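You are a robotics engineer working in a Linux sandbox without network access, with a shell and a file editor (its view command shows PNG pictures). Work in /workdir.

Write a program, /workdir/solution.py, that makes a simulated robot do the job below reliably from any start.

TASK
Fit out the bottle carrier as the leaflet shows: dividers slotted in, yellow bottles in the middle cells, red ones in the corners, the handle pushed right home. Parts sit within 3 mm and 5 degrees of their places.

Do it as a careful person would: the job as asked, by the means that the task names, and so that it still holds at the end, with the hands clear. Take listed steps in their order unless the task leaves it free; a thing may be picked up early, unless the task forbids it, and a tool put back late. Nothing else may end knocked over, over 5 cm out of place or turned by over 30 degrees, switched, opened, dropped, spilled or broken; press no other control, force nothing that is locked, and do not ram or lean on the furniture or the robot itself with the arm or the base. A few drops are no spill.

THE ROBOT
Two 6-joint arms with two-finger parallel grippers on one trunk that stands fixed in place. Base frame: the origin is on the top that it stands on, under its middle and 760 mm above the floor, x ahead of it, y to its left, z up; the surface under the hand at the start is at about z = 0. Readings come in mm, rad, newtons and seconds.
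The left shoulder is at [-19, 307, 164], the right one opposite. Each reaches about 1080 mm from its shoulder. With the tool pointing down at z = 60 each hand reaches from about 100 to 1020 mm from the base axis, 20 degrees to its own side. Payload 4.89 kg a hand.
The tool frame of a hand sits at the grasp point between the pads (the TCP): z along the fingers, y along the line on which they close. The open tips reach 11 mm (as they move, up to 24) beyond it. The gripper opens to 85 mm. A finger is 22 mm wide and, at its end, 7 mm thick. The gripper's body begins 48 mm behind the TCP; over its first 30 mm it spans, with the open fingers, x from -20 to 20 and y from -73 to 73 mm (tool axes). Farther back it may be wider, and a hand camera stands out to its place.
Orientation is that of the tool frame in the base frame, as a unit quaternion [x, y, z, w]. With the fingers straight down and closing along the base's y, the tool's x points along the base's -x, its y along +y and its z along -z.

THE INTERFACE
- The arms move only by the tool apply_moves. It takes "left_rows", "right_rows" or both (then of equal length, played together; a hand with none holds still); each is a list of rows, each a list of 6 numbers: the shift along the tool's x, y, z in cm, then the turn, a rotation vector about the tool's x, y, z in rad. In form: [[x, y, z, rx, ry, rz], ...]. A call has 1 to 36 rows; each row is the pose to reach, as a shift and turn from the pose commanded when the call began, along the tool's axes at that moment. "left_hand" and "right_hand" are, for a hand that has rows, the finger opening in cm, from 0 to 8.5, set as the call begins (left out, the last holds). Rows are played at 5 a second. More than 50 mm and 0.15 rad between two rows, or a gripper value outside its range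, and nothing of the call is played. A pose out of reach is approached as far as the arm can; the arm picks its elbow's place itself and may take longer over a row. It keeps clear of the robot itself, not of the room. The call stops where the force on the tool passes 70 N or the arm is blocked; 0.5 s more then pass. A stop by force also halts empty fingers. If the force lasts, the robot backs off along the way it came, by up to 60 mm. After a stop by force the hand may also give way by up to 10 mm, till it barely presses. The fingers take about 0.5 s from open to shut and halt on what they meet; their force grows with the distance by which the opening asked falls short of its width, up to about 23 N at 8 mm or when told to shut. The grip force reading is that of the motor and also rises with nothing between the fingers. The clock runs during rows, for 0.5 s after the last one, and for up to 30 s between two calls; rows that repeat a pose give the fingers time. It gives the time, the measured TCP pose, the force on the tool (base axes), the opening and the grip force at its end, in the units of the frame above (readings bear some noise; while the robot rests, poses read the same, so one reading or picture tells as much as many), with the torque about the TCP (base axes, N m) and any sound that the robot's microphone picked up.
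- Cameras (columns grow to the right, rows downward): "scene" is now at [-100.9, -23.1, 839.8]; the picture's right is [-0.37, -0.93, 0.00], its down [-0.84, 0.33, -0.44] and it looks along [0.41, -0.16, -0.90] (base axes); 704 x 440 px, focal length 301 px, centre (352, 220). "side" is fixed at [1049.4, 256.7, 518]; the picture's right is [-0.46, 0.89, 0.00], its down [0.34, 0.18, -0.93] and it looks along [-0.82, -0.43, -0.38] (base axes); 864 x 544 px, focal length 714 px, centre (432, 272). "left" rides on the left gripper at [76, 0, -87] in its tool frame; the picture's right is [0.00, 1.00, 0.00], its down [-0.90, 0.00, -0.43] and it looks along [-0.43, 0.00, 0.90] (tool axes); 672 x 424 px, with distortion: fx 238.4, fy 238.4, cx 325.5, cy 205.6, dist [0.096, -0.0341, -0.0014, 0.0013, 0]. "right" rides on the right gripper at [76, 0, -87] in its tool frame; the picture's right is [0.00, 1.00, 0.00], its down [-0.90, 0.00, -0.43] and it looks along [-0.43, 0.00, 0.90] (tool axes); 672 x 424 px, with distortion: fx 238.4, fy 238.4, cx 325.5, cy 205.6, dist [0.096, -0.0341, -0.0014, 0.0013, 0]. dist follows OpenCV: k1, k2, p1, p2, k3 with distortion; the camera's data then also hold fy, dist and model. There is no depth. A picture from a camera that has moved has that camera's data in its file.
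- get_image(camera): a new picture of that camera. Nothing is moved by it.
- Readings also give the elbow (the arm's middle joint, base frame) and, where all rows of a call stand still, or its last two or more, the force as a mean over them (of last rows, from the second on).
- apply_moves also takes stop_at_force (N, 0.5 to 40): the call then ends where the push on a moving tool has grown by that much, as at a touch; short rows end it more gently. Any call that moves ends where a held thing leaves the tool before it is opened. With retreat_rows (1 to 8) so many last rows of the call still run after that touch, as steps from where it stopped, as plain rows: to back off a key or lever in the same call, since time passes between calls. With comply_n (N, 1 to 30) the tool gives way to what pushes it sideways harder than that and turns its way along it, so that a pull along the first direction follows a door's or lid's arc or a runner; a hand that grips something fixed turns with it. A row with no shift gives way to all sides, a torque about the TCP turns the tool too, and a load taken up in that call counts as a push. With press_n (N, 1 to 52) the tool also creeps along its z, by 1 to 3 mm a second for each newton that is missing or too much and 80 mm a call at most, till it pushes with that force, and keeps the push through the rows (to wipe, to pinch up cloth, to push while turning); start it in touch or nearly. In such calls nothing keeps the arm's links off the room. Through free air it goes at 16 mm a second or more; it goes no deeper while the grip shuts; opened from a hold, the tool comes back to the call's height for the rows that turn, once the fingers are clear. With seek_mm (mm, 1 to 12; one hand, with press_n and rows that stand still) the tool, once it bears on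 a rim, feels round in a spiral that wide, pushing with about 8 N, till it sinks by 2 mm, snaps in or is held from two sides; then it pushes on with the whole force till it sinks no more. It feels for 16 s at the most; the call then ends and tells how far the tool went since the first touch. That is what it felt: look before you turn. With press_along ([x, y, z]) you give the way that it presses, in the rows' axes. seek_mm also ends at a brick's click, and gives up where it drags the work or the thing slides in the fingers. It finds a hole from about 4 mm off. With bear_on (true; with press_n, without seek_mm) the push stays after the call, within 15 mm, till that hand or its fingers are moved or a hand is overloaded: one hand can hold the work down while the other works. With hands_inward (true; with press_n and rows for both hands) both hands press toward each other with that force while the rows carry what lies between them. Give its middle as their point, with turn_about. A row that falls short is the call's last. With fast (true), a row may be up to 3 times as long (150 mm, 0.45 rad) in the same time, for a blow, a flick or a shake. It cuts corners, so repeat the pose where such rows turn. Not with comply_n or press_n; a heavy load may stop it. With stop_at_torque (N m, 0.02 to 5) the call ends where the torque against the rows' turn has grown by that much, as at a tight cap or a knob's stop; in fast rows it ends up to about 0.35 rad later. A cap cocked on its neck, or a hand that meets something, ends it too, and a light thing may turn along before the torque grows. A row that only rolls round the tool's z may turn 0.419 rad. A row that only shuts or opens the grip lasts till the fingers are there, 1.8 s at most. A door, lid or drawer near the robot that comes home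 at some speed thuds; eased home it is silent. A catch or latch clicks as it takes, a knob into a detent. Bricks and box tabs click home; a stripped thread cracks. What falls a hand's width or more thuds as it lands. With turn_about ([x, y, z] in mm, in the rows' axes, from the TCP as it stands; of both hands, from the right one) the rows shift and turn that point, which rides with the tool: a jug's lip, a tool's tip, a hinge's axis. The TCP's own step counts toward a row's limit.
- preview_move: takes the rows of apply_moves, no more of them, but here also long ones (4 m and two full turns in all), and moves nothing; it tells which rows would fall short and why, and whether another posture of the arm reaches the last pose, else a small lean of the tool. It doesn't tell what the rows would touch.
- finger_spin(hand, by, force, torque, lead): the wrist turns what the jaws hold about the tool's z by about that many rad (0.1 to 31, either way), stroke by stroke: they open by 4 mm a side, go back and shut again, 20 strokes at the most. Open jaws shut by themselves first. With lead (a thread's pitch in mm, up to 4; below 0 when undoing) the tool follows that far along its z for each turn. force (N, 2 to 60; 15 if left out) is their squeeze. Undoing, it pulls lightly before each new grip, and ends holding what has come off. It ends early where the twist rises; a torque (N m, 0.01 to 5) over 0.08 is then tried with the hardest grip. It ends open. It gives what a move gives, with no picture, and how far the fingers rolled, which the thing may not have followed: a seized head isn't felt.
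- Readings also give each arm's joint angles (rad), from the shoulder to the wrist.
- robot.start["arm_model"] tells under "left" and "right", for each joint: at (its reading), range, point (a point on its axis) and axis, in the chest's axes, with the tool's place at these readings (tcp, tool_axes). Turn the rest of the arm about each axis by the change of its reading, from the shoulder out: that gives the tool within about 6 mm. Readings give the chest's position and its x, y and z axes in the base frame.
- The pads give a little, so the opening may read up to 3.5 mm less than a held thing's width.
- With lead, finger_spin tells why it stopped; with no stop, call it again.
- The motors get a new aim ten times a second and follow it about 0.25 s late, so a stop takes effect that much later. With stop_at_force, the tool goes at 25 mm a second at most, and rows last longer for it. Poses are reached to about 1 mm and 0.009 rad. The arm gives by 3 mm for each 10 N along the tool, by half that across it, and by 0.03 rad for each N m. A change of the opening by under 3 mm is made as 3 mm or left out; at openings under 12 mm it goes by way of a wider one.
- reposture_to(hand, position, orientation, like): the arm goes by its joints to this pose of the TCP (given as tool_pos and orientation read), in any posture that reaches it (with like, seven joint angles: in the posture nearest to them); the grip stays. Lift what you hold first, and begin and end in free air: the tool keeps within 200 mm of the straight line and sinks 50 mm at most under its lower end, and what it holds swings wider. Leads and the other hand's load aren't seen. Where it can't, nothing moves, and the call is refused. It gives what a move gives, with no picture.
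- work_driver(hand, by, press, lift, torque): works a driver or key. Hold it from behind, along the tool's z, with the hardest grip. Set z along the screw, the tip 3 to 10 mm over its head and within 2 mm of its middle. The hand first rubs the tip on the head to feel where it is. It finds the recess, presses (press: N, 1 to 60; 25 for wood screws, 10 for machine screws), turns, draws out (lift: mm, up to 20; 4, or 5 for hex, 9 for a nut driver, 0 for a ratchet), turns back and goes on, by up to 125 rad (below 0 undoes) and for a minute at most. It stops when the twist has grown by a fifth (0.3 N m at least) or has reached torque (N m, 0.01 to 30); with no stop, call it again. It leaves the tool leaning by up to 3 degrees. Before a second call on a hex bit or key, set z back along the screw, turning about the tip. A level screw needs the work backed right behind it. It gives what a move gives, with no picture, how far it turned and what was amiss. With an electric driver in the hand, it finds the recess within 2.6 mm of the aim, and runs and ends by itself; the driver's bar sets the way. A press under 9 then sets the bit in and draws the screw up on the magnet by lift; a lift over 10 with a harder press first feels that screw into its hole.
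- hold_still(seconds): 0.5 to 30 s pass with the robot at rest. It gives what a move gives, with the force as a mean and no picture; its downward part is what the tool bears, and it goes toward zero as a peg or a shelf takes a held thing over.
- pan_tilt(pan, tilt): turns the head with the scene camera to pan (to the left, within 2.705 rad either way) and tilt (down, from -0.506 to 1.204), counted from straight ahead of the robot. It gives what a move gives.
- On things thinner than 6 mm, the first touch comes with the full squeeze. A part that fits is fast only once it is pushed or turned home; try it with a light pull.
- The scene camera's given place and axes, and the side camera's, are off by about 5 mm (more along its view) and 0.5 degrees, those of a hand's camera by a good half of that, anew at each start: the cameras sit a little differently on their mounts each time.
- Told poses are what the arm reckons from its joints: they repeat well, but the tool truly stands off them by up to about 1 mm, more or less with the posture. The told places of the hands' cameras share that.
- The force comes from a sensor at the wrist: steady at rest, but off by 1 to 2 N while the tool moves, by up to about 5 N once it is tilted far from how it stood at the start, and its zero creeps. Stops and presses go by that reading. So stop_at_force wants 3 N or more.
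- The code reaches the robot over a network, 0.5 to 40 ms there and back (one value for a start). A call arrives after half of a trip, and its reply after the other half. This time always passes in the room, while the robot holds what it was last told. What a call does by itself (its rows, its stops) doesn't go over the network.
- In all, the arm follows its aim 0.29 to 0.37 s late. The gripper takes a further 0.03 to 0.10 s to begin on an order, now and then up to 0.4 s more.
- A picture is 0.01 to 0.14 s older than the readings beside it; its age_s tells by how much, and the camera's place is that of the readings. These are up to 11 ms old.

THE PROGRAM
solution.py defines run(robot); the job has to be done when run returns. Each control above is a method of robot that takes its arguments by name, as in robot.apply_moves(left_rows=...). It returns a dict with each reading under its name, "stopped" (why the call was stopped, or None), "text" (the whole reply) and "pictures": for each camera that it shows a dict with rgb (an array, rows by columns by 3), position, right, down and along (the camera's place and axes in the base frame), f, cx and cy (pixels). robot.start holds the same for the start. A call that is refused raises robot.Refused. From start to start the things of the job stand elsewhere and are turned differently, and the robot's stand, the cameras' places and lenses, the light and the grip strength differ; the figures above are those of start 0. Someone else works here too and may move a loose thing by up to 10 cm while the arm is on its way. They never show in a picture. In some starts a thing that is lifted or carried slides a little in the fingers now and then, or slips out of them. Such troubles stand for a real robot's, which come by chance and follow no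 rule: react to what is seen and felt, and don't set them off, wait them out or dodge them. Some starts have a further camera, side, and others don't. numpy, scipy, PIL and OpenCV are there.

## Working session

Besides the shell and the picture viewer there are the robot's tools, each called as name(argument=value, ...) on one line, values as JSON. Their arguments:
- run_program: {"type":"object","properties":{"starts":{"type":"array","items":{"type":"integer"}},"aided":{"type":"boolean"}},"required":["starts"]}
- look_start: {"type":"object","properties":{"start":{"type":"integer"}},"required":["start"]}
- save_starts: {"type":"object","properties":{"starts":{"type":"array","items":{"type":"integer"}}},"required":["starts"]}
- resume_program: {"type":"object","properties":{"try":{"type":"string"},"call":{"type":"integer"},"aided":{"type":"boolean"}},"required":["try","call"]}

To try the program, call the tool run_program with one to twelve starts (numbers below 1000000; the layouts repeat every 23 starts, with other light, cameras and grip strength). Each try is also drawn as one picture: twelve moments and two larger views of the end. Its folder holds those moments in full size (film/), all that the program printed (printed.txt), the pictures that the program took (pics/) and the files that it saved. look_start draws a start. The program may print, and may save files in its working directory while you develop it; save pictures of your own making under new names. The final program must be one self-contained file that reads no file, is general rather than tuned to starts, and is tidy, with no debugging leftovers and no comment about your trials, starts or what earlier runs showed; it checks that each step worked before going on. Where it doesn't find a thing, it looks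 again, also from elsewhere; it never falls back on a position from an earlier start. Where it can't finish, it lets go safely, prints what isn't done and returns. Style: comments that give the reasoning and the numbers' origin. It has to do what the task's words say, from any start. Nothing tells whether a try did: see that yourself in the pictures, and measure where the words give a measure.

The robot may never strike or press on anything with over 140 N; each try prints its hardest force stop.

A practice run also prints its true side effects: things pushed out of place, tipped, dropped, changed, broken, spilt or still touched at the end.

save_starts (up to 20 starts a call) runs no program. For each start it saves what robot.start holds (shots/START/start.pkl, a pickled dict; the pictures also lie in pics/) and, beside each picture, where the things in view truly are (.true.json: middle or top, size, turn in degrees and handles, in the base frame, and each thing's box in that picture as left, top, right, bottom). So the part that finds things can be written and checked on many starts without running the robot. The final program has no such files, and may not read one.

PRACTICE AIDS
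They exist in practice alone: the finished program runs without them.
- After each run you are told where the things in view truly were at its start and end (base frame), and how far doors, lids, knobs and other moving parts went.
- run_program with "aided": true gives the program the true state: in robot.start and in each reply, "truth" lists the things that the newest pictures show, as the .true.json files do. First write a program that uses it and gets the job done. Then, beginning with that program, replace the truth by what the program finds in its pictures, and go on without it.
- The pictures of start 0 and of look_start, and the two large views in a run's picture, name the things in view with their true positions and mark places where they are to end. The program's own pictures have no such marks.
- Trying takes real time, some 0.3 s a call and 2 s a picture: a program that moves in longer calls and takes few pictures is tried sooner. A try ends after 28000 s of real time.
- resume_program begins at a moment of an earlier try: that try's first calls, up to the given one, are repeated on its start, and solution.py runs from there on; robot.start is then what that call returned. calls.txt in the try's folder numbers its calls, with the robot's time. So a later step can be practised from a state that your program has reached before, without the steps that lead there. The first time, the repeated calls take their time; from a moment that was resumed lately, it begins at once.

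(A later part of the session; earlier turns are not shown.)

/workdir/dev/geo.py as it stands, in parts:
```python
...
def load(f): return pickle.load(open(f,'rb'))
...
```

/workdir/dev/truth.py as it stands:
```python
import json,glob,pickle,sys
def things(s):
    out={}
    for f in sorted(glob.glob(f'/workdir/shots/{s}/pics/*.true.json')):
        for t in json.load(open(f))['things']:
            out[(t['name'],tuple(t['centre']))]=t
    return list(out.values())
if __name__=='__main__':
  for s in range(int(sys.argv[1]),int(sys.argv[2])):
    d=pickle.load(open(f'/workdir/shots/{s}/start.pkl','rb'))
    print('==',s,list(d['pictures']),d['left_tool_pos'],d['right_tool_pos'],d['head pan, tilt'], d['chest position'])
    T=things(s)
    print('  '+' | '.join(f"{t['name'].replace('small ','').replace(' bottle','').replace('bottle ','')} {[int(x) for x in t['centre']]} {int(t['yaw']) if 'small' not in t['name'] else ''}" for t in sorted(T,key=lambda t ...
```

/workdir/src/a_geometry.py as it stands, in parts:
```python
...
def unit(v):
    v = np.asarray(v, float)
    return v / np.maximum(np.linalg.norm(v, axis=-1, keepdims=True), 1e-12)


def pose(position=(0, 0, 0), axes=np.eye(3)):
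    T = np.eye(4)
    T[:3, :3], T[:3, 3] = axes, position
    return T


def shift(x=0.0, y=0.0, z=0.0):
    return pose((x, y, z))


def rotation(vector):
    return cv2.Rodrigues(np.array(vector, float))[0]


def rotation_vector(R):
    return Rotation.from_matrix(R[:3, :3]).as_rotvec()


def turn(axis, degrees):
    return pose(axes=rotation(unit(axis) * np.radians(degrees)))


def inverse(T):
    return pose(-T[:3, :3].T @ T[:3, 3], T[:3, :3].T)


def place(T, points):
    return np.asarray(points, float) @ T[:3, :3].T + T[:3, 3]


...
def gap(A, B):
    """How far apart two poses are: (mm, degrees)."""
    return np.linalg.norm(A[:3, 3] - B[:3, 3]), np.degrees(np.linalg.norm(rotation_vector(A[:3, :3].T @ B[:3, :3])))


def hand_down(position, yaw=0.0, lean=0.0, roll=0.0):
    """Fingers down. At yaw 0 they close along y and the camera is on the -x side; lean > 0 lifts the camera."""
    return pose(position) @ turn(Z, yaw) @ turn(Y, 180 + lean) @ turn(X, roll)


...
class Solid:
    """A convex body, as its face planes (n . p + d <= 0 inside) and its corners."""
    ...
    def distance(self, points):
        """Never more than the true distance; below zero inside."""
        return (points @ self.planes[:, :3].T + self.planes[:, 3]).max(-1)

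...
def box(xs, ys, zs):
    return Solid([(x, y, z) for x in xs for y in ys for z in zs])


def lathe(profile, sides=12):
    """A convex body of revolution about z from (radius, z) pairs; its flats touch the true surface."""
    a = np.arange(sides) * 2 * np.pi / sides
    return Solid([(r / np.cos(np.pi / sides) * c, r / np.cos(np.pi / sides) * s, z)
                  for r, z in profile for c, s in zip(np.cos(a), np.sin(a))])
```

```bash
cd /workdir/src; cat > b_parts.py <<'E'
# ------------------------------------------------------------------ the parts
# All sizes were measured on the parts themselves. Each part's origin is the middle of its foot, its x runs
# along its length. The handle's origin is its tip, and its z runs towards the knob.

FLOOR = 8.0             # top of the carrier's bottom
WALL_TOP = 80.0
END_INNER, END_OUTER, END_TOP = 96.0, 106.0, 220.0
HALF_INNER, HALF_OUTER = 63.0, 71.0
HOLE_HEIGHT, HOLE_RADIUS = 200.0, 9.0
CELL = 66.0             # 60 mm cell + 6 mm divider
SHEET = 6.0
SLOT_WIDTH, SLOT_DEPTH = 7.0, 38.0
LONG_SIZE, SHORT_SIZE = (191.0, 75.0), (125.0, 92.0)
BOTTLE_RADIUS, BOTTLE_HEIGHT, CAP_RADIUS, CAP_FOOT = 28.0, 165.0, 16.0, 150.0
ROD_RADIUS, ROD_LENGTH, KNOB_RADIUS, HANDLE_LENGTH = 8.0, 224.0, 13.0, 242.0
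BOARD_TOP = 14.0


def carrier_solids():
    solids = [box((-END_INNER, END_INNER), (-HALF_INNER, HALF_INNER), (0, FLOOR))]
    for s in (-1, 1):
        xs = (s * END_INNER, s * END_OUTER)
        solids.append(box((-END_INNER, END_INNER), (s * HALF_INNER, s * HALF_OUTER), (0, WALL_TOP)))
        solids.append(Solid([(x, t * y, z) for x in xs for t in (-1, 1) for y, z in ((71, 0), (71, 82), (22, 178))]))
        solids.append(Solid([(x, t * y, z) for x in xs for t in (-1, 1) for y, z in ((22, 178), (22, 214), (16, 220))]))
    return solids


def sheet_solids(size):
    return [box((-size[0] / 2, size[0] / 2), (-SHEET / 2, SHEET / 2), (0, size[1]))]


SOLIDS = {
    "carrier": carrier_solids(),
    "long": sheet_solids(LONG_SIZE),
    "short": sheet_solids(SHORT_SIZE),
    "bottle": [lathe([(28, 0), (28, 90), (24, 108), (14, 136)]), lathe([(16, 136), (16, BOTTLE_HEIGHT)])],
    "handle": [lathe([(ROD_RADIUS, 0), (ROD_RADIUS, ROD_LENGTH)]), lathe([(KNOB_RADIUS, ROD_LENGTH), (KNOB_RADIUS, HANDLE_LENGTH)])],
    "table": [box((-400, 1200), (-1200, 1200), (-200, 0))],
    "mast": [box((-130, 80), (-60, 60), (0, 115)),
             Solid([(x + dx, dy, z) for x, z in ((0, 100), (-110, 900)) for dx in (-25, 25) for dy in (-25, 25)])],
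}
E
cat > c_arm.py <<'E'
# ------------------------------------------------------------------ the arms

HANDS = ("left", "right")
SIDE = {"left": 1, "right": -1}


def beads(a, b, radius, spacing):
    """Balls (x, y, z, radius) in a row from a to b."""
    n = max(2, int(np.ceil(np.linalg.norm(np.subtract(b, a)) / spacing)) + 1)
    return np.c_[np.linspace(a, b, n), np.full(n, radius)]


def place_balls(T, balls):
    return np.c_[place(T, balls[:, :3]), balls[:, 3]]


def tip_reach(opening):
    """How far the finger tips reach beyond the TCP: 24 mm shut, 11 mm open."""
    return 24 - 13 * (opening / 85) ** 2.5


def finger_balls(opening):
    """The two finger tips: 22 mm wide, 7 mm thick at the end and 14 mm thick from 6 mm further up."""
    tip, w = tip_reach(opening), opening / 2
    rows = [beads((x, s * (w + 3.5), tip - 3), (x, s * (w + 3.5), tip - 35), 3.5, 6) for s in (-1, 1) for x in (-7.5, 0, 7.5)]
    rows += [beads((0, s * (w + 8), tip - 12), (0, s * (w + 8), tip - 40), 7, 7) for s in (-1, 1)]
    return np.vstack(rows)


def hand_balls(opening):
    """The gripper behind its finger tips, with the camera on +x and the plug housing on -x."""
    tip, w = tip_reach(opening), opening / 2
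    knuckle = np.array([0, 57 + 9 * (opening / 85) ** 0.7, -66 - 22 * opening / 85])
    rows = []
    for s in (-1, 1):
        mirror = np.array([1, s, 1])
        for x in (-7, 7):
            rows.append(beads(mirror * (x, w + 8, tip - 46), mirror * (x, w + 24, tip - 51), 8, 8))
            rows.append(beads(mirror * (1.5 * x, w + 9, tip - 52), mirror * (1.5 * x, 14, -76), 10, 10))
        rows.append(beads(mirror * (0, w + 26, tip - 52), mirror * knuckle, 9, 8))
        rows.append(beads(mirror * knuckle, mirror * (0, 30, -90), 10, 10))
        rows.append(beads(mirror * (0, 8, -68), mirror * (0, 26, -92), 19, 12))
        rows.append(beads((-46, 6 * s, -95), (-46, 6 * s, -115), 14, 10))
        rows.append(beads((76, 5 * s, -100), (87, 5 * s, -104), 17, 10))
        rows.append(beads((20, 20 * s, -118), (-20, 20 * s, -118), 15, 13))
    rows += [beads((35, 0, -124), (72, 0, -108), 9, 10), beads((0, 0, -135), (0, 0, -200), 39, 16)]
    return np.vstack(rows)


def gripper_balls(opening):
    return np.vstack([finger_balls(opening), hand_balls(opening)])


class Arm:
    """Kinematics of one arm in its usual posture (elbow up, wrist ahead), sized from robot.start["arm_model"]."""

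    def __init__(self, hand, model, chest):
        self.side = SIDE[hand]
        points, axes = np.array(model["point"]), np.array(model["axis"])
        self.base = points[0] + chest
        self.range = np.delete(np.array(model["range"]), 2, axis=0)
        across = unit(axes[1])
        self.upper = np.linalg.norm(np.cross(points[3] - points[1], across))
        self.fore = np.linalg.norm(np.cross(points[4] - points[3], across))
        self.shoulder_out, self.fore_out, self.wrist_out = (abs((points[k] - points[0]) @ across) for k in (1, 4, 5))
        self.wrist = abs((points[6] - points[5]) @ axes[5])
        self.hand = abs((np.array(model["tcp"]) - points[5]) @ axes[6])

    def frame(self, pan):
        """The arm's forward direction and the direction in which its shoulder stands out."""
        h = -self.side * pan
        return np.array([np.cos(h), np.sin(h), 0]), self.side * np.array([np.sin(h), -np.cos(h), 0])

    def wrist_link(self, position, along):
        """The first joint's angle and the direction of the wrist's link for a TCP place and finger direction."""
        centre = position - self.hand * along - self.base
        reach = np.hypot(*centre[:2])
        if reach < self.wrist_out + 25:
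            return None, None
        pan = -self.side * np.arctan2(centre[1], centre[0]) - np.arcsin(self.wrist_out / reach)
        link = -self.side * cross(along, self.frame(pan)[1])
        if np.linalg.norm(link) < 0.35:     # within 20 degrees of the wrist's singular posture
            return None, None
        return pan, unit(link)

    def joints(self, T):
        """The six joint angles for this tool pose, or None where it is out of reach or near a joint's end."""
        pan, link = self.wrist_link(T[:3, 3], T[:3, 2])
        if pan is None:
            return None
        ahead, out = self.frame(pan)
        end = T[:3, 3] - self.hand * T[:3, 2] - self.base - self.wrist * link
        forward, up = end @ ahead, end[2]
        cosine = (forward ** 2 + up ** 2 - self.upper ** 2 - self.fore ** 2) / (2 * self.upper * self.fore)
        if abs(cosine) > 0.95:              # within 18 degrees of a straight or folded elbow
            return None
        elbow = np.arccos(cosine)
        lift = np.arctan2(forward, up) - np.arctan2(self.fore * np.sin(elbow), self.upper + self.fore * cosine)
        pitch = lift + elbow - np.arctan2(link @ ahead, link[2]) + np.pi / 2
        roll = -self.side * np.arctan2(T[:3, 1] @ link, -T[:3, 0] @ link)
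        q = np.array([pan, lift, elbow, pitch, np.arccos(T[:3, 2] @ out), roll])
        return q if np.all((q > self.range[:, 0] + 0.08) & (q < self.range[:, 1] - 0.08)) else None

    def pose_with_roll(self, position, along, roll):
        """The tool pose with this place, finger direction and angle of the last joint."""
        _, link = self.wrist_link(position, along)
        if link is None:
            return None
        a = -self.side * roll
        y = np.sin(a) * link - np.cos(a) * cross(along, link)
        return pose(position, np.array([cross(y, along), y, along]).T)

    def links(self, q):
        """Balls that cover the arm (radii of a UR5e's housings): foot to elbow, and forearm to wrist."""
        ahead, out = self.frame(q[0])
        elbow = self.base + self.upper * (np.sin(q[1]) * ahead + np.cos(q[1]) * Z)
        end = elbow + self.fore * (np.sin(q[1] + q[2]) * ahead + np.cos(q[1] + q[2]) * Z)
        slope = q[1] + q[2] - q[3] + np.pi / 2
        link = np.sin(slope) * ahead + np.cos(slope) * Z
        wrist = end + self.wrist_out * out
        inner = [beads(self.base * (1, 1, 0) + 60 * Z, self.base + 15 * Z, 64, 40),
                 beads(self.base, self.base + (self.shoulder_out + 20) * out, 62, 25),
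                 beads(self.base + self.shoulder_out * out, elbow + self.shoulder_out * out, 52, 40),
                 beads(elbow + 15 * out, elbow + (self.shoulder_out + 10) * out, 60, 40)]
        outer = [beads(elbow + self.fore_out * out, end + self.fore_out * out, 42, 35),
                 beads(end - 15 * out, wrist, 43, 30), beads(wrist - 15 * link, wrist + self.wrist * link, 43, 30)]
        return np.vstack(inner), np.vstack(outer)


def clearance(balls, things, beyond=60.0):
    """The least distance from the balls to the things, (kind, pose) each; beyond where all are farther."""
    least = beyond
    for kind, T in things:
        local = (balls[:, :3] - T[:3, 3]) @ T[:3, :3]
        for solid in SOLIDS[kind]:
            near = np.linalg.norm(local - solid.middle, axis=1) - balls[:, 3] - solid.radius < least
            if near.any():
                least = min(least, (solid.distance(local[near]) - balls[near, 3]).min())
    return least


def ball_gap(a, b):
    return (np.linalg.norm(a[:, None, :3] - b[None, :, :3], axis=2) - a[:, None, 3] - b[None, :, 3]).min()
E
python3 - <<'E'
s=open('a_geometry.py').read()
s=s.replace('''def pose(position''','''def cross(a, b):
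    return np.array([a[1] * b[2] - a[2] * b[1], a[2] * b[0] - a[0] * b[2], a[0] * b[1] - a[1] * b[0]])


def pose(position''',1)
open('a_geometry.py','w').write(s)
E
cat > ../dev/reach.py <<'E'
import pickle,sys,time
sys.path.insert(0,'/workdir/dev')
from truth import things
for f in 'a_geometry b_parts c_arm'.split(): exec(open(f'/workdir/src/{f}.py').read())
d=pickle.load(open('/workdir/shots/9/start.pkl','rb'))
A={h:Arm(h,d['arm_model'][h],np.array(d['chest position'])) for h in HANDS}
for h in HANDS:
    T=hand_down((300,50*SIDE[h],200),40,20,10); q=A[h].joints(T); print(gap(T,A[h].pose_with_roll(T[:3,3],T[:3,2],q[5])))
G=gripper_balls(52); print(len(G))
for s in range(23):
    T=things(s); cy=[t for t in T if t['name']=='water carafe'] ; cy=cy[0]['centre'][1]-345 if cy else -117
    B=[t for t in T if 'small' in t['name'] and t['tilt']==0]
    B.sort(key=lambda t:('red' in t['name'],-t['centre'][1]))
    C=pose((225,cy,0))@turn(Z,-90)
    line=''
    for i,b in enumerate(B):
        obs=[('carrier',C),('mast',np.eye(4))]+[('bottle',shift(*t['centre'][:2],14)) for t in B[i+1:]]
        line+=f" {b['name'][6]}{[int(v) for v in b['centre'][:2]]}"
        for h in HANDS:
            best=None
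            for lean in (0,15,-15,30,-30,45,-45):
                for yaw in range(-180,180,15):
                    c=99
                    for dz in (0,110):
                        P=hand_down((*b['centre'][:2],14+160+dz),yaw,lean); q=A[h].joints(P)
                        if q is None: c=-99;break
                        inner,outer=A[h].links(q); g=place_balls(P,G)
                        c=min(c,clearance(np.vstack([inner,outer,g]),obs),ball_gap(inner,g)-15,clearance(inner,[('bottle',shift(*b['centre'][:2],14+dz))]))
                        if c<10: break
                    if c>=10 and (best is None or c>best[0]): best=(c,lean,yaw)
                if best: break
            line+=f" {h[0]}:{best[1] if best else 'XX'}"
    print(s,line)
E
time python3 ../dev/reach.py
```

```text
(np.float64(0.0), np.float64(2.2969597841334542e-15))
(np.float64(0.0), np.float64(7.26676818139987e-15))
160
0  y[223, -299] l:0 r:0 y[317, -475] l:30 r:0 r[317, -297] l:0 r:0 r[317, -387] l:15 r:15 r[223, -387] l:15 r:15 r[209, -504] l:30 r:15
1  y[212, -261] l:0 r:0 y[315, -431] l:15 r:0 r[306, -256] l:0 r:0 r[310, -344] l:0 r:0 r[217, -349] l:0 r:0 r[221, -437] l:15 r:15
2  y[223, -299] l:0 r:0 y[341, -496] l:30 r:0 r[317, -300] l:0 r:0 r[317, -387] l:15 r:15 r[223, -387] l:15 r:15 r[223, -475] l:30 r:15
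3  y[223, -299] l:0 r:0 y[313, -498] l:30 r:15 r[328, -287] l:0 r:0 r[317, -387] l:15 r:15 r[223, -387] l:15 r:15 r[223, -475] l:30 r:15
4  y[195, -316] l:0 r:0 y[311, -489] l:30 r:0 r[304, -310] l:0 r:0 r[221, -398] l:15 r:15 r[315, -401] l:15 r:15 r[218, -485] l:30 r:15
5  y[198, -294] l:0 r:0 y[283, -504] l:30 r:15 r[238, -340] l:0 r:0 r[210, -395] l:15 r:30 r[304, -402] l:15 r:15 r[203, -504] l:30 r:15
6  y[224, -321] l:0 r:0 y[304, -496] l:30 r:0 r[318, -409] l:15 r:15 r[224, -409] l:15 r:15 r[223, -498] l:30 r:15
7  y[224, -321] l:0 r:0 y[319, -496] l:30 r:0 r[309, -291] l:0 r:0 r[319, -408] l:15 r:15 r[225, -409] l:15 r:15 r[225, -497] l:30 r:15
8  y[213, -218] l:0 r:0 y[311, -392] l:15 r:0 r[286, -207] l:0 r:0 r[309, -304] l:0 r:0 r[215, -306] l:0 r:0 r[197, -394] l:15 r:30
9  y[223, -199] l:0 r:0 y[317, -375] l:15 r:0 r[317, -199] l:0 r:0 r[317, -287] l:0 r:0 r[223, -287] l:0 r:0 r[223, -375] l:15 r:0
10  y[223, -299] l:0 r:0 y[317, -475] l:30 r:0 r[317, -300] l:0 r:0 r[317, -387] l:15 r:15 r[223, -387] l:15 r:15 r[223, -475] l:30 r:15
11  y[219, -216] l:0 r:0 y[309, -394] l:15 r:0 r[313, -218] l:0 r:0 r[312, -304] l:0 r:0 r[217, -304] l:0 r:0 r[215, -392] l:15 r:15
12  y[223, -199] l:0 r:0 y[317, -375] l:15 r:0 r[317, -199] l:0 r:0 r[317, -287] l:0 r:0 r[223, -287] l:0 r:0 r[223, -375] l:15 r:0
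13  y[215, -319] l:0 r:0 y[344, -498] l:30 r:0 r[326, -294] l:0 r:0 r[314, -401] l:15 r:15 r[220, -406] l:15 r:15 r[225, -494] l:30 r:15
14  y[223, -199] l:0 r:0 y[290, -371] l:0 r:0 r[317, -199] l:0 r:0 r[317, -287] l:0 r:0 r[223, -287] l:0 r:0 r[216, -407] l:15 r:15
15  y[223, -249] l:0 r:0 y[317, -424] l:15 r:0 r[317, -337] l:0 r:0 r[223, -337] l:0 r:0 r[234, -454] l:15 r:15
16  y[223, -249] l:0 r:0 y[317, -425] l:15 r:0 r[317, -249] l:0 r:0 r[317, -337] l:0 r:0 r[223, -337] l:0 r:0 r[222, -425] l:15 r:15
17  y[221, -319] l:0 r:0 y[323, -490] l:30 r:0 r[302, -310] l:0 r:0 r[319, -402] l:15 r:15 r[225, -407] l:15 r:15 r[229, -495] l:30 r:15
18  y[221, -205] l:0 r:0 y[316, -380] l:15 r:0 r[298, -198] l:0 r:0 r[315, -292] l:0 r:0 r[221, -293] l:0 r:0 r[222, -381] l:15 r:15
19  y[223, -199] l:0 r:0 y[317, -375] l:15 r:0 r[317, -199] l:0 r:0 r[317, -287] l:0 r:0 r[223, -287] l:0 r:0 r[215, -400] l:15 r:15
20  y[213, -314] l:0 r:0 y[316, -485] l:30 r:0 r[307, -309] l:0 r:0 r[311, -397] l:15 r:15 r[217, -402] l:15 r:30 r[222, -490] l:30 r:15
21  y[217, -311] l:0 r:0 y[320, -496] l:30 r:0 r[328, -295] l:0 r:0 r[213, -399] l:15 r:30 r[306, -403] l:15 r:15 r[208, -487] l:30 r:30
22  y[223, -299] l:0 r:0 y[317, -475] l:30 r:0 r[317, -300] l:0 r:0 r[317, -387] l:15 r:15 r[223, -387] l:15 r:15 r[223, -475] l:30 r:15
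real	0m7.906s
user	0m7.862s
sys	0m0.099s
```

```bash
cd /workdir; cat > dev/exp1.py <<'E'
import pickle
class Body:
    def __init__(s,robot):
        s.robot=robot; s.now=robot.start; s.n=0; s.truth=robot.start.get('truth')
        s.arms={h:Arm(h,s.now['arm_model'][h],np.array(s.now['chest position'])) for h in HANDS}
        s.aim={h:s.tool(h) for h in HANDS}
    def tool(s,h): return pose(s.now[h+'_tool_pos'],Rotation.from_quat(s.now[h+'_orientation']).as_matrix())
    def log(s,h,tag):
        n=s.now; T=s.tool(h)
        print(f"{tag:10s} t{n['t']} p{n[h+'_tool_pos']} e{np.round(T[:3,3]-s.aim[h][:3,3],1).tolist()} r{np.round(np.degrees(rotation_vector(T[:3,:3]@s.aim[h][:3,:3].T)),1).tolist()} F{n[h+'_force']} M{n[h+'_torque']} w{n[h+'_width']} g{n[h+'_grip_force']}",n['stopped'] or '',[v for k,v in n.items() if 'sound' in k] or '')
    def follow(s,h,poses,opening=None,tag='',**kw):
        poses=list(poses)+[poses[-1]]
        while poses:
            part,poses=poses[:36],poses[36:]
            back=inverse(s.aim[h])
            rows=[[*map(float,(back@T)[:3,3]/10),*map(float,rotation_vector(back@T))] for T in part]
            a={h+'_rows':rows,**kw}
            if opening is not None: a[h+'_hand']=opening/10
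            s.now=s.robot.apply_moves(**a); s.aim[h]=part[-1]
            if s.now['stopped']:
                s.log(h,tag); s.aim[h]=s.tool(h); return False
        if tag: s.log(h,tag)
        return True
    def way(s,h,A,B,step,astep):
        arm=s.arms[h]; qa,qb=arm.joints(A),arm.joints(B)
        d,a=gap(A,B); a=max(a,np.degrees(abs(qa[5]-qb[5])))
        n=int(np.ceil(1.5*max(d/step,a/astep)))+1
        out=[]
        for k in range(1,n+1):
            f=k/n; f=f*f*(3-2*f)
            if a<30:
                out.append(pose(A[:3,3]+f*(B[:3,3]-A[:3,3]),A[:3,:3]@rotation(f*rotation_vector(A[:3,:3].T@B[:3,:3]))))
            else: out.append(arm.pose_with_roll(A[:3,3]+f*(B[:3,3]-A[:3,3]),unit(A[:3,2]*(1-f)+B[:3,2]*f),qa[5]+f*(qb[5]-qa[5])))
        return out
    def go(s,h,*Ts,step=45,astep=6,**kw):
        P=[];A=s.aim[h]
        for B in Ts: P+=s.way(h,A,B,step,astep); A=B
        return s.follow(h,P,**kw)
    def grip(s,h,w,tag='grip'): s.follow(h,[s.aim[h]]*3,opening=w,tag=tag)
    def snap(s,cam,name):
        r=s.robot.get_image(camera=cam); pic=dict(r['pictures'][cam]); s.truth=pic['truth']=r.get('truth')
        pic['now']={k:v for k,v in s.now.items() if k not in('pictures','truth','arm_model')}; s.n+=1
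        pickle.dump(pic,open(f'{s.n:03d}_{name}.pkl','wb'))
    def true(s,name): return [t for t in s.truth if t['name']==name]
def show(b,*names):
    for n in names: print('    ',n,[(t['centre'],t['yaw'],t['tilt']) for t in b.true(n)])
def up(T,z): return pose((T[0,3],T[1,3],z),T[:3,:3])
def run(robot):
    b=Body(robot); L,R='left','right'
    b.go(R,up(b.aim[R],450),hand_down((560,-286,450)))
    b.go(L,hand_down((330,0,380),0)); b.snap(L,'over')
    b.snap('scene','scene')
    b.go(L,hand_down((260,0,340),-90)); b.snap(L,'over')
    t=b.true('bottle carrier')[0]; C=pose((*t['centre'][:2],0))@turn(Z,t['yaw']); print('carrier',t)
    def sheet(name,k,G,goal,twist):
        b.go(L,up(hand_down((330,200,0),0),330)); b.snap(L,'board')
        ts=[t for t in b.true(name) if t['foot_top_z'][0]>10]; t=sorted(ts,key=lambda t:t['centre'][1])[0]; show(b,name)
        P=pose((*t['centre'][:2],14))@turn(Z,t['yaw'])
        b.go(L,shift(0,0,70)@P@G,opening=35); b.snap(L,k+'_pre'); show(b,name)
        ts=[t for t in b.true(name) if t['foot_top_z'][0]>10]; t=sorted(ts,key=lambda t:t['centre'][1])[0]
        P=pose((*t['centre'][:2],14))@turn(Z,t['yaw'])
        b.go(L,shift(0,0,40)@P@G); b.go(L,P@G,stop_at_force=8,tag='down'); b.snap(L,k+'_at')
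        b.grip(L,0); b.snap(L,k+'_shut'); show(b,name)
        b.go(L,shift(0,0,35)@P@G,step=10,tag='lift'); b.snap(L,k+'_lift'); show(b,name)
        hi=shift(0,0,230)@goal@G
        b.go(L,up(b.aim[L],hi[2,3]),shift(0,0,230)@goal@turn(Z,twist)@G,tag='hover'); b.snap(L,k+'_hover'); show(b,name,'bottle carrier')
        b.go(L,shift(0,0,120)@goal@turn(Z,twist)@G,step=20,tag='lower')
        b.go(L,shift(0,0,85)@goal@turn(Z,twist)@G,stop_at_force=6,tag='lower'); b.snap(L,k+'_low'); show(b,name)
        b.go(L,shift(0,0,85)@goal@G,astep=3,stop_at_force=6,tag='square'); b.snap(L,k+'_sq'); show(b,name,'bottle carrier')
        for z in (70,55,30,5,-3):
            if not b.go(L,shift(0,0,z)@goal@G,stop_at_force=8,tag=f'in{z}'): break
        b.follow(L,[b.aim[L]],tag='hold')
        b.snap(L,k+'_in'); show(b,name,'bottle carrier')
        b.grip(L,16); b.go(L,b.aim[L]@shift(0,0,-40),step=15,tag='off'); b.snap(L,k+'_off'); show(b,name,'bottle carrier')
        b.go(L,up(b.aim[L],330))
    sheet('long divider','long',hand_down((20,0,74),0),C@shift(0,0,FLOOR),20)
    for u in (33,-33):
        sheet('short divider','short',hand_down((20,0,97),0,25),C@shift(u,0,FLOOR)@turn(Z,90),12)
    b.go(L,hand_down((450,250,400)))
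    cells=[(0,33),(0,-33),(66,33),(66,-33),(-66,33),(-66,-33)]
    for i,(u,v) in enumerate(cells):
        name='small yellow bottle' if i<2 else 'small red bottle'
        b.go(R,hand_down((400,-290,380))); b.snap(R,'bottles'); show(b,name)
        allb=[t for t in b.truth if 'small' in t['name'] and t['foot_top_z'][0]!=8]
        t=sorted([t for t in allb if t['name']==name],key=lambda t:-t['centre'][1])[0]
        G52=gripper_balls(52); arm=b.arms[R]
        def score(P,obs,dzs):
            c=99
            for dz in dzs:
                T=shift(0,0,dz)@P; q=arm.joints(T)
                if q is None: return -99
                inner,outer=arm.links(q); g=place_balls(T,G52)
                c=min(c,clearance(np.vstack([inner,outer,g]),obs),ball_gap(inner,g)-25)
            return c
        obs=[('carrier',C),('mast',np.eye(4))]+[('bottle',shift(*o['centre'][:2],14)) for o in allb if o is not t]
        lean=0 if i%2==0 and t['centre'][1]>-330 else 25
        yaw=max(range(-180,180,15),key=lambda y:min(25,score(hand_down((*t['centre'][:2],14+163),y,lean),obs,(0,110)))-abs(y)/100)
        P=hand_down((*t['centre'][:2],14+163),yaw,lean); print('bottle',t['centre'],lean,yaw,score(P,obs,(0,110)))
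        b.go(R,shift(0,0,70)@P,opening=52); b.snap(R,'b_pre'); show(b,name)
        t=min(b.true(name),key=lambda o:np.linalg.norm(np.subtract(o['centre'],t['centre']))); P=hand_down((*t['centre'][:2],14+163),yaw,lean)
        b.go(R,shift(0,0,35)@P); b.go(R,P,stop_at_force=8,tag='down'); b.snap(R,'b_at'); b.grip(R,0)
        b.go(R,shift(0,0,25)@P,step=10,tag='lift'); b.snap(R,'b_lift'); show(b,name)
        c=place(C,(u,v,FLOOR+163)); obs=[('carrier',C),('mast',np.eye(4))]+[('bottle',C@shift(*k,FLOOR)) for k in cells[:i]]
        yaw2=max(range(-180,180,15),key=lambda y:min(25,score(hand_down(c,y,lean),obs,(0,30,60,110)))-abs(y-yaw)/100)
        Q=hand_down(c,yaw2,lean); print('  place',yaw2,score(Q,obs,(0,30,60,110)))
        b.go(R,up(P,405),up(Q,405),step=35,tag='hover'); b.snap(R,'b_hover'); show(b,name,'bottle carrier')
        b.go(R,shift(0,0,105)@Q,step=25,tag='low'); b.snap(R,'b_low'); show(b,name)
        for z in (65,10,-4):
            if not b.go(R,shift(0,0,z)@Q,stop_at_force=5,tag=f'in{z}'): break
        b.grip(R,46); b.go(R,shift(0,0,70)@b.aim[R],step=20,tag='off'); b.snap(R,'b_off'); show(b,name,'bottle carrier')
        b.go(R,up(b.aim[R],380))
    b.go(R,hand_down((560,-286,450)))
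    name='carrier handle'
    b.go(L,hand_down((250,200,300),0)); b.snap(L,'h_over'); show(b,name)
    t=b.true(name)[0]; H=pose(t['centre'])@turn(Z,t['yaw']+90)@shift(-121)   # x tip->knob
    G=hand_down((150,0,12),0)
    b.go(L,shift(0,0,70)@H@G,opening=40); b.snap(L,'h_pre'); b.go(L,shift(0,0,30)@H@G); b.go(L,H@G,stop_at_force=8,tag='down'); b.snap(L,'h_at'); b.grip(L,0)
    b.go(L,shift(0,0,30)@H@G,step=10,tag='lift'); b.snap(L,'h_lift'); show(b,name)
    def at(u): return C@shift(u,0,HOLE_HEIGHT)
    b.go(L,up(b.aim[L],300),up(at(120)@G,300),at(120)@G,tag='before'); b.snap(L,'h_before'); show(b,name,'bottle carrier')
    for u in (100,85,30,-26):
        if not b.go(L,at(u)@G,stop_at_force=6,tag=f'in{u}'): break
    b.snap(L,'h_half'); show(b,name,'bottle carrier')
    b.grip(L,40); b.go(L,shift(0,0,60)@b.aim[L],step=15); b.snap(L,'h_free'); show(b,name)
    G2=hand_down((50,0,12),0)
    b.go(L,shift(0,0,60)@at(-26)@G2); b.snap(L,'h_pre2'); b.go(L,at(-26)@G2,stop_at_force=8,tag='down'); b.grip(L,0); b.snap(L,'h_re'); show(b,name)
    for u in (-85,-95,-102,-110,-116,-122):
        if not b.go(L,at(u)@G2,stop_at_force=6,tag=f'in{u}'): break
        if u==-85: b.snap(L,'h_second')
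    b.snap(L,'h_home'); show(b,name,'bottle carrier')
    b.grip(L,40); b.go(L,shift(0,0,100)@b.aim[L],step=15); b.snap(L,'h_end'); show(b,name)
    b.go(L,hand_down((330,0,380),0)); b.snap(L,'end')
E
cat src/a_geometry.py src/b_parts.py src/c_arm.py dev/exp1.py > solution.py
```

```text
(no output)
```

run_program(starts=[12], aided=true)

```text
start 12: the program crashed; ended at 411 s after 231 calls; force stops 0; side effects: none; picture: runs/006_start12/film.png
truly, at the start (base frame, mm): long divider middle [390.0, 248.0, 52.0], turned -92.0 degrees; short divider middle [267.0, 262.0, 60.0], turned -2.0 degrees; short divider middle [265.0, 172.0, 60.0], turned -2.0 degrees; carrier handle middle [163.0, 254.0, 31.0], turned 178.0 degrees; small red bottle middle [317.0, -287.0, 97.0], turned -107.0 degrees; small yellow bottle middle [317.0, -375.0, 97.0], turned -90.0 degrees; small red bottle middle [317.0, -199.0, 97.0], turned -73.0 degrees; small red bottle middle [223.0, -375.0, 97.0], turned -107.0 degrees; small yellow bottle middle [223.0, -199.0, 97.0], turned -90.0 degrees; small red bottle middle [223.0, -287.0, 97.0], turned -73.0 degrees; bottle carrier leaflet middle [546.0, -378.0, 133.0], turned -92.0 degrees; glass middle [606.0, 222.0, 45.0], turned 173.0 degrees; water carafe middle [610.0, 328.0, 105.0], turned 180.0 degrees; bottle board middle [270.0, -287.0, 7.0], turned -90.0 degrees; divider board middle [285.0, 251.0, 19.0], turned -92.0 degrees; bottle carrier middle [225.0, -17.0, 110.0], turned -90.0 degrees
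truly, at the end (base frame, mm): long divider middle [226.0, -17.0, 46.0], turned -90.0 degrees; short divider middle [226.0, 16.0, 54.0], turned 0.0 degrees; short divider middle [226.0, -50.0, 54.0], turned 0.0 degrees; carrier handle middle [163.0, 254.0, 31.0], turned 178.0 degrees; small red bottle middle [192.0, -83.0, 91.0], turned 13.0 degrees; small yellow bottle middle [192.0, -17.0, 91.0], turned 30.0 degrees; small red bottle middle [258.0, -83.0, 91.0], turned -28.0 degrees; small red bottle middle [192.0, 50.0, 91.0], turned 133.0 degrees; small yellow bottle middle [258.0, -15.0, 91.0], turned -90.0 degrees; small red bottle middle [258.0, 50.0, 91.0], turned -103.0 degrees; divider board middle [285.0, 251.0, 19.0], turned -92.0 degrees; bottle carrier middle [225.0, -17.0, 110.0], turned -90.0 degrees; bottle carrier leaflet middle [546.0, -378.0, 133.0], turned -92.0 degrees; glass middle [606.0, 222.0, 45.0], turned 173.0 degrees
 0.39, 0.17] w26.4 g42.2  
     small red bottle [([192.0, -83.0, 91.0], 13.0, 0), ([258.0, -83.0, 91.0], -28.0, 0), ([192.0, 49.0, 325.0], 133.0, 0), ([258.0, 50.0, 91.0], -103.0, 0)]
     bottle carrier [([225.0, -17.0, 110.0], -90.0, 0)]
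low        t378.1 p[192.3, 49.0, 275.8] e[0.3, 0.0, -0.2] r[-0.0, 0.2, 0.1] F[2.6, 0.0, -4.3] M[0.02, 0.36, 0.15] w26.4 g41.4  
     small red bottle [([192.0, -83.0, 91.0], 13.0, 0), ([258.0, -83.0, 91.0], -28.0, 0), ([192.0, 50.0, 196.0], 133.0, 0), ([258.0, 50.0, 91.0], -103.0, 0)]
in65       t380.6 p[192.1, 48.7, 236.1] e[0.1, -0.3, 0.1] r[-0.0, 0.1, 0.0] F[1.9, -0.3, -4.0] M[0.02, 0.27, 0.11] w26.4 g41.9  
in10       t383.6 p[192.2, 49.3, 181.2] e[0.2, 0.3, 0.2] r[-0.0, 0.2, 0.1] F[1.8, 0.0, -3.9] M[-0.02, 0.26, 0.11] w26.4 g42.0  
in-4       t385.0 p[192.3, 49.2, 170.5] e[0.3, 0.2, 3.5] r[-0.0, 0.1, 0.0] F[2.0, -0.3, -2.7] M[0.09, 0.25, 0.12] w26.4 g42.0 stopped in row 3 (right hand): the force on the tool changed by as much as was asked; the commanded pose now lies on the row's line, as far along as the tool got 
grip       t386.6 p[192.3, 49.2, 170.4] e[0.0, 0.0, -0.1] r[0.0, 0.0, 0.0] F[1.9, -0.5, 0.2] M[0.04, 0.28, 0.12] w45.9 g0.1  
off        t388.9 p[192.4, 49.0, 240.2] e[0.1, -0.2, -0.3] r[0.0, 0.0, 0.0] F[2.1, -0.3, -1.0] M[0.08, 0.28, 0.1] w45.9 g0.2  
     small red bottle [([192.0, -83.0, 91.0], 13.0, 0), ([258.0, -83.0, 91.0], -28.0, 0), ([192.0, 50.0, 91.0], 133.0, 0), ([258.0, 50.0, 91.0], -103.0, 0)]
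     bottle carrier [([225.0, -17.0, 110.0], -90.0, 0)]
     carrier handle [([163.0, 254.0, 31.0], 178.0, 90)]
Traceback (most recent call last):
  File "solution.py", line 408, in run
    b.go(L,shift(0,0,70)@H@G,opening=40); b.snap(L,'h_pre'); b.go(L,shift(0,0,30)@H@G); b.go(L,H@G,stop_at_force=8,tag='down'); b.snap(L,'h_at'); b.grip(L,0)
                                                                                        ~~~~^^^^^^^^^^^^^^^^^^^^^^^^^^^^^^^^^^
  File "solution.py", line 328, in go
    for B in Ts: P+=s.way(h,A,B,step,astep); A=B
                    ~~~~~^^^^^^^^^^^^^^^^^^
  File "solution.py", line 317, in way
    d,a=gap(A,B); a=max(a,np.degrees(abs(qa[5]-qb[5])))
                                               ~~^^^
TypeError: 'NoneType' object is not subscriptable
```

```bash
cd /workdir/runs/006_start12; cut -c1-170 printed.txt | sed 's/stopped in row/STOP/' | head -88; grep -n "^bottle\|place" printed.txt | cut -c1-100; tail -4 calls.txt
```

```text
carrier {'name': 'bottle carrier', 'centre': [225.0, -17.0, 110.0], 'size': [212.0, 142.0, 220.0], 'yaw': -90.0, 'tilt': 0, 'foot_top_z': [0.0, 220.0]}
     long divider [([390.0, 248.0, 52.0], -92.0, 0)]
     long divider [([390.0, 248.0, 52.0], -92.0, 0)]
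down       t26.6 p[389.0, 228.1, 88.1] e[-0.3, 0.1, 0.1] r[0.2, 0.2, -0.1] F[0.5, -0.2, 0.3] M[0.03, 0.07, 0.0] w35.3 g0.1  
grip       t28.3 p[389.1, 228.1, 88.2] e[-0.2, 0.1, 0.2] r[0.2, 0.1, 0.1] F[1.2, -0.3, 0.3] M[0.02, -0.03, 0.05] w5.9 g40.3  
     long divider [([389.0, 248.0, 52.0], -92.0, 0)]
lift       t30.5 p[388.9, 228.4, 123.0] e[-0.4, 0.4, 0.0] r[0.2, 0.2, -0.1] F[0.0, 0.1, -1.1] M[-0.01, 0.02, -0.01] w5.9 g40.4  
     long divider [([389.0, 248.0, 86.0], -92.0, 0)]
hover      t36.6 p[232.0, -35.9, 311.3] e[0.2, -0.1, -0.7] r[-0.2, -0.0, -0.0] F[0.2, 0.3, -0.4] M[-0.04, 0.06, 0.0] w5.9 g40.4  
     long divider [([226.0, -17.0, 274.0], -70.0, 0)]
     bottle carrier [([225.0, -17.0, 110.0], -90.0, 0)]
lower      t39.4 p[231.9, -35.6, 201.3] e[0.1, 0.2, -0.7] r[-0.1, -0.1, -0.0] F[0.6, 0.2, -0.2] M[-0.03, 0.08, 0.01] w5.9 g40.3  
lower      t41.7 p[231.8, -35.7, 166.8] e[-0.0, 0.1, -0.2] r[-0.2, -0.0, -0.0] F[-0.2, 0.2, 0.0] M[-0.02, -0.02, 0.01] w5.9 g40.5  
     long divider [([226.0, -17.0, 130.0], -70.0, 0)]
square     t44.7 p[225.3, -36.6, 166.9] e[0.3, 0.4, -0.1] r[-0.1, -0.1, 0.2] F[0.1, -0.4, -0.6] M[0.06, 0.01, 0.0] w5.9 g40.3  
     long divider [([225.0, -17.0, 130.0], -90.0, 0)]
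     bottle carrier [([225.0, -17.0, 110.0], -90.0, 0)]
in70       t46.2 p[225.3, -36.8, 152.0] e[0.3, 0.2, 0.0] r[-0.1, -0.1, 0.2] F[0.0, -0.5, -0.4] M[0.07, 0.04, -0.01] w5.9 g40.0  
in55       t47.6 p[224.9, -36.9, 136.8] e[-0.1, 0.1, -0.2] r[-0.2, -0.1, 0.2] F[0.1, 0.1, 0.1] M[-0.04, 0.07, 0.0] w5.9 g40.2  
in30       t49.5 p[224.9, -37.0, 112.2] e[-0.1, 0.0, 0.2] r[-0.1, -0.1, 0.2] F[0.1, 0.1, 0.2] M[-0.03, 0.0, 0.0] w5.9 g39.9  
in5        t51.3 p[225.0, -37.0, 86.8] e[0.0, 0.0, -0.2] r[-0.1, -0.1, 0.2] F[0.0, -0.1, 0.3] M[0.03, 0.02, 0.01] w5.9 g40.3  
in-3       t52.5 p[224.7, -37.1, 82.3] e[-0.3, -0.1, 3.3] r[-0.1, -0.1, 0.2] F[0.2, -0.7, 0.7] M[0.1, 0.01, -0.01] w5.9 g40.3 STOP 3 (left hand): the force on t
hold       t53.5 p[224.7, -37.1, 82.3] e[0.0, 0.0, 0.0] r[0.0, 0.0, 0.0] F[0.0, 0.2, 0.3] M[-0.01, 0.01, -0.01] w5.9 g40.2  
     long divider [([225.0, -17.0, 46.0], -90.0, 0)]
     bottle carrier [([225.0, -17.0, 110.0], -90.0, 0)]
grip       t55.6 p[224.7, -37.1, 82.3] e[0.0, 0.0, 0.0] r[0.0, 0.0, 0.0] F[-0.1, 0.4, 0.3] M[-0.05, -0.01, 0.0] w15.8 g0.0  
off        t57.4 p[224.7, -36.8, 122.2] e[0.1, 0.2, -0.1] r[0.0, 0.0, 0.0] F[0.0, -0.4, -0.6] M[0.06, 0.0, -0.02] w15.8 g0.0  
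     long divider [([225.0, -17.0, 46.0], -90.0, 0)]
     bottle carrier [([225.0, -17.0, 110.0], -90.0, 0)]
     short divider [([267.0, 262.0, 60.0], -2.0, 0), ([264.0, 172.0, 60.0], -2.0, 0)]
     short divider [([267.0, 262.0, 60.0], -2.0, 0), ([264.0, 172.0, 60.0], -2.0, 0)]
down       t71.7 p[283.4, 171.2, 111.2] e[-0.6, -0.1, 0.2] r[0.1, -0.2, -0.0] F[-0.3, -0.3, 0.8] M[0.03, -0.07, -0.03] w34.6 g0.2  
grip       t73.3 p[283.4, 171.2, 111.3] e[-0.6, -0.1, 0.3] r[0.1, -0.2, -0.0] F[0.0, -0.8, 1.1] M[0.09, -0.04, -0.06] w5.9 g41.0  
     short divider [([267.0, 262.0, 60.0], -2.0, 0), ([264.0, 172.0, 60.0], -2.0, 0)]
lift       t75.6 p[283.7, 171.1, 145.7] e[-0.3, -0.2, -0.3] r[0.1, -0.2, -0.0] F[-0.2, 0.0, -0.4] M[-0.01, -0.02, -0.04] w5.9 g40.9  
     short divider [([267.0, 262.0, 60.0], -2.0, 0), ([265.0, 172.0, 94.0], -2.0, 0)]
hover      t80.2 p[244.4, -46.0, 334.9] e[-0.2, -0.2, -0.1] r[0.1, -0.1, 0.2] F[0.3, 0.0, 0.6] M[0.01, 0.0, -0.02] w5.9 g41.1  
     short divider [([267.0, 262.0, 60.0], -2.0, 0), ([226.0, -49.0, 283.0], 12.0, 0)]
     bottle carrier [([225.0, -17.0, 110.0], -90.0, 0)]
lower      t83.1 p[244.4, -45.6, 224.8] e[-0.2, 0.2, -0.2] r[0.1, -0.2, 0.2] F[-0.3, -0.1, 0.1] M[0.01, -0.07, -0.04] w5.9 g40.8  
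lower      t85.3 p[244.8, -45.8, 189.8] e[0.2, 0.0, -0.2] r[0.1, -0.1, 0.2] F[-0.5, -0.7, 0.0] M[0.08, -0.08, -0.05] w5.9 g40.7  
     short divider [([267.0, 262.0, 60.0], -2.0, 0), ([227.0, -49.0, 138.0], 12.0, 0)]
square     t87.8 p[244.9, -49.6, 190.1] e[-0.1, 0.4, 0.1] r[0.1, -0.0, 0.1] F[-0.5, -0.5, -0.1] M[0.05, -0.07, -0.06] w5.9 g41.1  
     short divider [([267.0, 262.0, 60.0], -2.0, 0), ([226.0, -49.0, 139.0], 0.0, 0)]
     bottle carrier [([225.0, -17.0, 110.0], -90.0, 0)]
in70       t89.2 p[244.8, -49.9, 175.0] e[-0.2, 0.1, 0.0] r[-0.1, 0.2, 0.0] F[-2.4, -1.4, 1.9] M[0.01, -0.03, -0.08] w5.9 g40.9  
in55       t90.7 p[244.9, -50.2, 159.8] e[-0.1, -0.2, -0.2] r[0.0, 0.1, 0.1] F[-1.7, -0.6, 0.4] M[0.02, -0.05, -0.04] w5.9 g41.1  
in30       t92.5 p[244.5, -50.3, 135.0] e[-0.5, -0.3, 0.0] r[0.1, -0.0, 0.1] F[-0.5, -0.3, 0.5] M[0.04, -0.11, -0.03] w5.9 g40.1  
in5        t94.4 p[244.6, -50.2, 110.0] e[-0.4, -0.2, 0.0] r[0.1, -0.0, 0.1] F[-0.8, -0.5, 0.3] M[-0.01, -0.11, -0.02] w5.9 g40.4  
in-3       t95.5 p[244.6, -50.4, 105.5] e[-0.4, -0.4, 3.5] r[0.1, -0.0, 0.1] F[-1.0, -0.4, 1.4] M[0.05, -0.15, -0.04] w5.9 g40.7 STOP 3 (left hand): the force o
hold       t96.6 p[244.6, -50.4, 105.5] e[0.0, 0.0, 0.0] r[-0.1, -0.0, 0.0] F[-0.9, -0.5, 1.2] M[0.06, -0.17, -0.03] w5.9 g40.6  
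     short divider [([267.0, 262.0, 60.0], -2.0, 0), ([226.0, -50.0, 54.0], 0.0, 0)]
     bottle carrier [([225.0, -17.0, 110.0], -90.0, 0)]
grip       t98.2 p[244.7, -50.4, 105.5] e[0.1, 0.0, 0.0] r[-0.1, -0.0, 0.0] F[-0.3, -0.6, 1.0] M[0.1, -0.08, -0.04] w15.8 g0.0  
off        t100.1 p[261.6, -50.3, 142.0] e[0.1, 0.2, 0.2] r[0.0, 0.0, 0.0] F[-0.8, -0.6, -0.5] M[0.08, -0.05, -0.07] w15.8 g0.0  
     short divider [([267.0, 262.0, 60.0], -2.0, 0), ([226.0, -50.0, 54.0], 0.0, 0)]
     bottle carrier [([225.0, -17.0, 110.0], -90.0, 0)]
     short divider [([267.0, 262.0, 60.0], -2.0, 0), ([226.0, -50.0, 54.0], 0.0, 0)]
     short divider [([267.0, 262.0, 60.0], -2.0, 0), ([226.0, -50.0, 54.0], 0.0, 0)]
down       t111.5 p[286.9, 261.5, 110.3] e[-0.1, 0.2, -0.7] r[-0.1, 0.2, 0.1] F[-0.8, -0.4, 0.9] M[0.06, -0.13, -0.04] w34.6 g0.1  
grip       t113.2 p[286.9, 261.4, 110.4] e[-0.1, 0.1, -0.6] r[-0.1, 0.2, 0.1] F[-0.3, -0.6, 1.3] M[0.07, -0.07, -0.05] w5.9 g40.4  
     short divider [([267.0, 262.0, 60.0], -2.0, 0), ([226.0, -50.0, 54.0], 0.0, 0)]
lift       t115.4 p[286.8, 261.2, 145.7] e[-0.2, -0.1, -0.3] r[-0.1, 0.2, 0.1] F[-0.2, -0.1, -0.1] M[0.02, -0.04, -0.05] w5.9 g40.5  
     short divider [([267.0, 262.0, 95.0], -2.0, 0), ([226.0, -50.0, 54.0], 0.0, 0)]
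hover      t120.3 p[245.0, 20.5, 334.6] e[0.4, 0.3, -0.4] r[-0.1, 0.2, -0.1] F[-0.5, 0.2, -0.1] M[-0.02, -0.07, -0.01] w5.9 g40.5  
     short divider [([226.0, 17.0, 284.0], 12.0, 0), ([226.0, -50.0, 54.0], 0.0, 0)]
     bottle carrier [([225.0, -17.0, 110.0], -90.0, 0)]
lower      t123.1 p[244.3, 20.3, 224.8] e[-0.3, 0.1, -0.2] r[-0.1, 0.2, -0.1] F[-0.3, -0.6, -0.1] M[0.08, -0.05, -0.04] w5.9 g41.0  
lower      t125.4 p[244.5, 20.2, 189.6] e[-0.1, 0.0, -0.4] r[-0.1, 0.2, -0.1] F[-0.7, -0.1, 0.9] M[0.03, -0.17, 0.0] w5.9 g40.8  
     short divider [([226.0, 17.0, 139.0], 12.0, 0), ([226.0, -50.0, 54.0], 0.0, 0)]
square     t127.6 p[244.9, 16.4, 189.8] e[-0.1, 0.4, -0.2] r[-0.2, -0.0, 0.0] F[-0.2, -0.6, 0.5] M[0.08, -0.08, -0.06] w5.9 g40.3  
     short divider [([226.0, 17.0, 139.0], 0.0, 0), ([226.0, -50.0, 54.0], 0.0, 0)]
     bottle carrier [([225.0, -17.0, 110.0], -90.0, 0)]
in70       t129.1 p[244.8, 16.5, 174.8] e[-0.2, 0.5, -0.2] r[-0.2, 0.1, 0.0] F[-1.4, -0.2, 0.4] M[0.03, -0.1, -0.03] w5.9 g40.7  
in55       t130.5 p[244.9, 16.1, 160.3] e[-0.1, 0.1, 0.3] r[-0.2, 0.1, 0.0] F[-0.7, -0.5, 0.4] M[0.03, -0.05, -0.04] w5.9 g40.9  
in30       t132.4 p[244.4, 15.9, 134.6] e[-0.6, -0.1, -0.4] r[-0.2, -0.0, 0.0] F[-0.5, -0.3, 0.6] M[0.03, -0.12, -0.03] w5.9 g40.6  
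in5        t134.2 p[244.6, 15.9, 109.5] e[-0.4, -0.1, -0.5] r[-0.2, -0.0, 0.0] F[-0.8, -0.4, 0.4] M[0.05, -0.14, -0.02] w5.9 g41.4  
in-3       t135.4 p[245.1, 15.8, 104.7] e[0.1, -0.2, 2.7] r[-0.2, 0.1, 0.0] F[-0.7, 0.0, 1.3] M[0.04, -0.04, -0.02] w5.9 g40.8 STOP 3 (left hand): the force on 
hold       t136.5 p[245.1, 15.8, 104.7] e[0.0, 0.0, 0.0] r[0.0, 0.0, 0.0] F[-0.1, -0.2, 1.2] M[0.03, -0.03, -0.02] w5.9 g41.2  
     short divider [([226.0, 16.0, 54.0], 0.0, 0), ([226.0, -50.0, 54.0], 0.0, 0)]
     bottle carrier [([225.0, -17.0, 110.0], -90.0, 0)]
grip       t138.1 p[245.1, 15.8, 104.7] e[0.0, 0.0, 0.0] r[0.0, 0.0, 0.0] F[-0.1, -0.1, 0.9] M[0.02, -0.05, -0.01] w15.8 g0.2  
off        t139.9 p[261.9, 15.6, 140.8] e[-0.1, -0.4, -0.1] r[0.0, 0.0, 0.0] F[-0.5, -0.4, 0.3] M[0.05, -0.08, -0.06] w15.8 g0.1  
     short divider [([226.0, 16.0, 54.0], 0.0, 0), ([226.0, -50.0, 54.0], 0.0, 0)]
     bottle carrier [([225.0, -17.0, 110.0], -90.0, 0)]
     small yellow bottle [([317.0, -375.0, 97.0], -90.0, 0), ([223.0, -199.0, 97.0], -90.0, 0)]
bottle [223.0, -199.0, 97.0] 0 -45 25.63204943294457
     small yellow bottle [([317.0, -375.0, 97.0], -90.0, 0), ([223.0, -199.0, 97.0], -90.0, 0)]
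87:bottle [223.0, -199.0, 97.0] 0 -45 25.63204943294457
93:  place -45 34.0
107:bottle [317.0, -375.0, 97.0] 25 60 25.246129704485348
113:  place -180 26.697291700716477
127:bottle [317.0, -199.0, 97.0] 0 30 30.93782217350894
133:  place 75 11.920007305998269
147:bottle [317.0, -287.0, 97.0] 25 0 60.0
153:  place 120 13.44667841572349
167:bottle [223.0, -287.0, 97.0] 0 -45 31.225413833857345
173:  place -75 11.920007305998297
187:bottle [223.0, -375.0, 97.0] 25 15 30.03124450449397
193:  place -105 9.574659921236531
228 403.4 s get_image
229 409.1 s apply_moves
230 409.1 s get_image
231 410.6 s apply_moves
```

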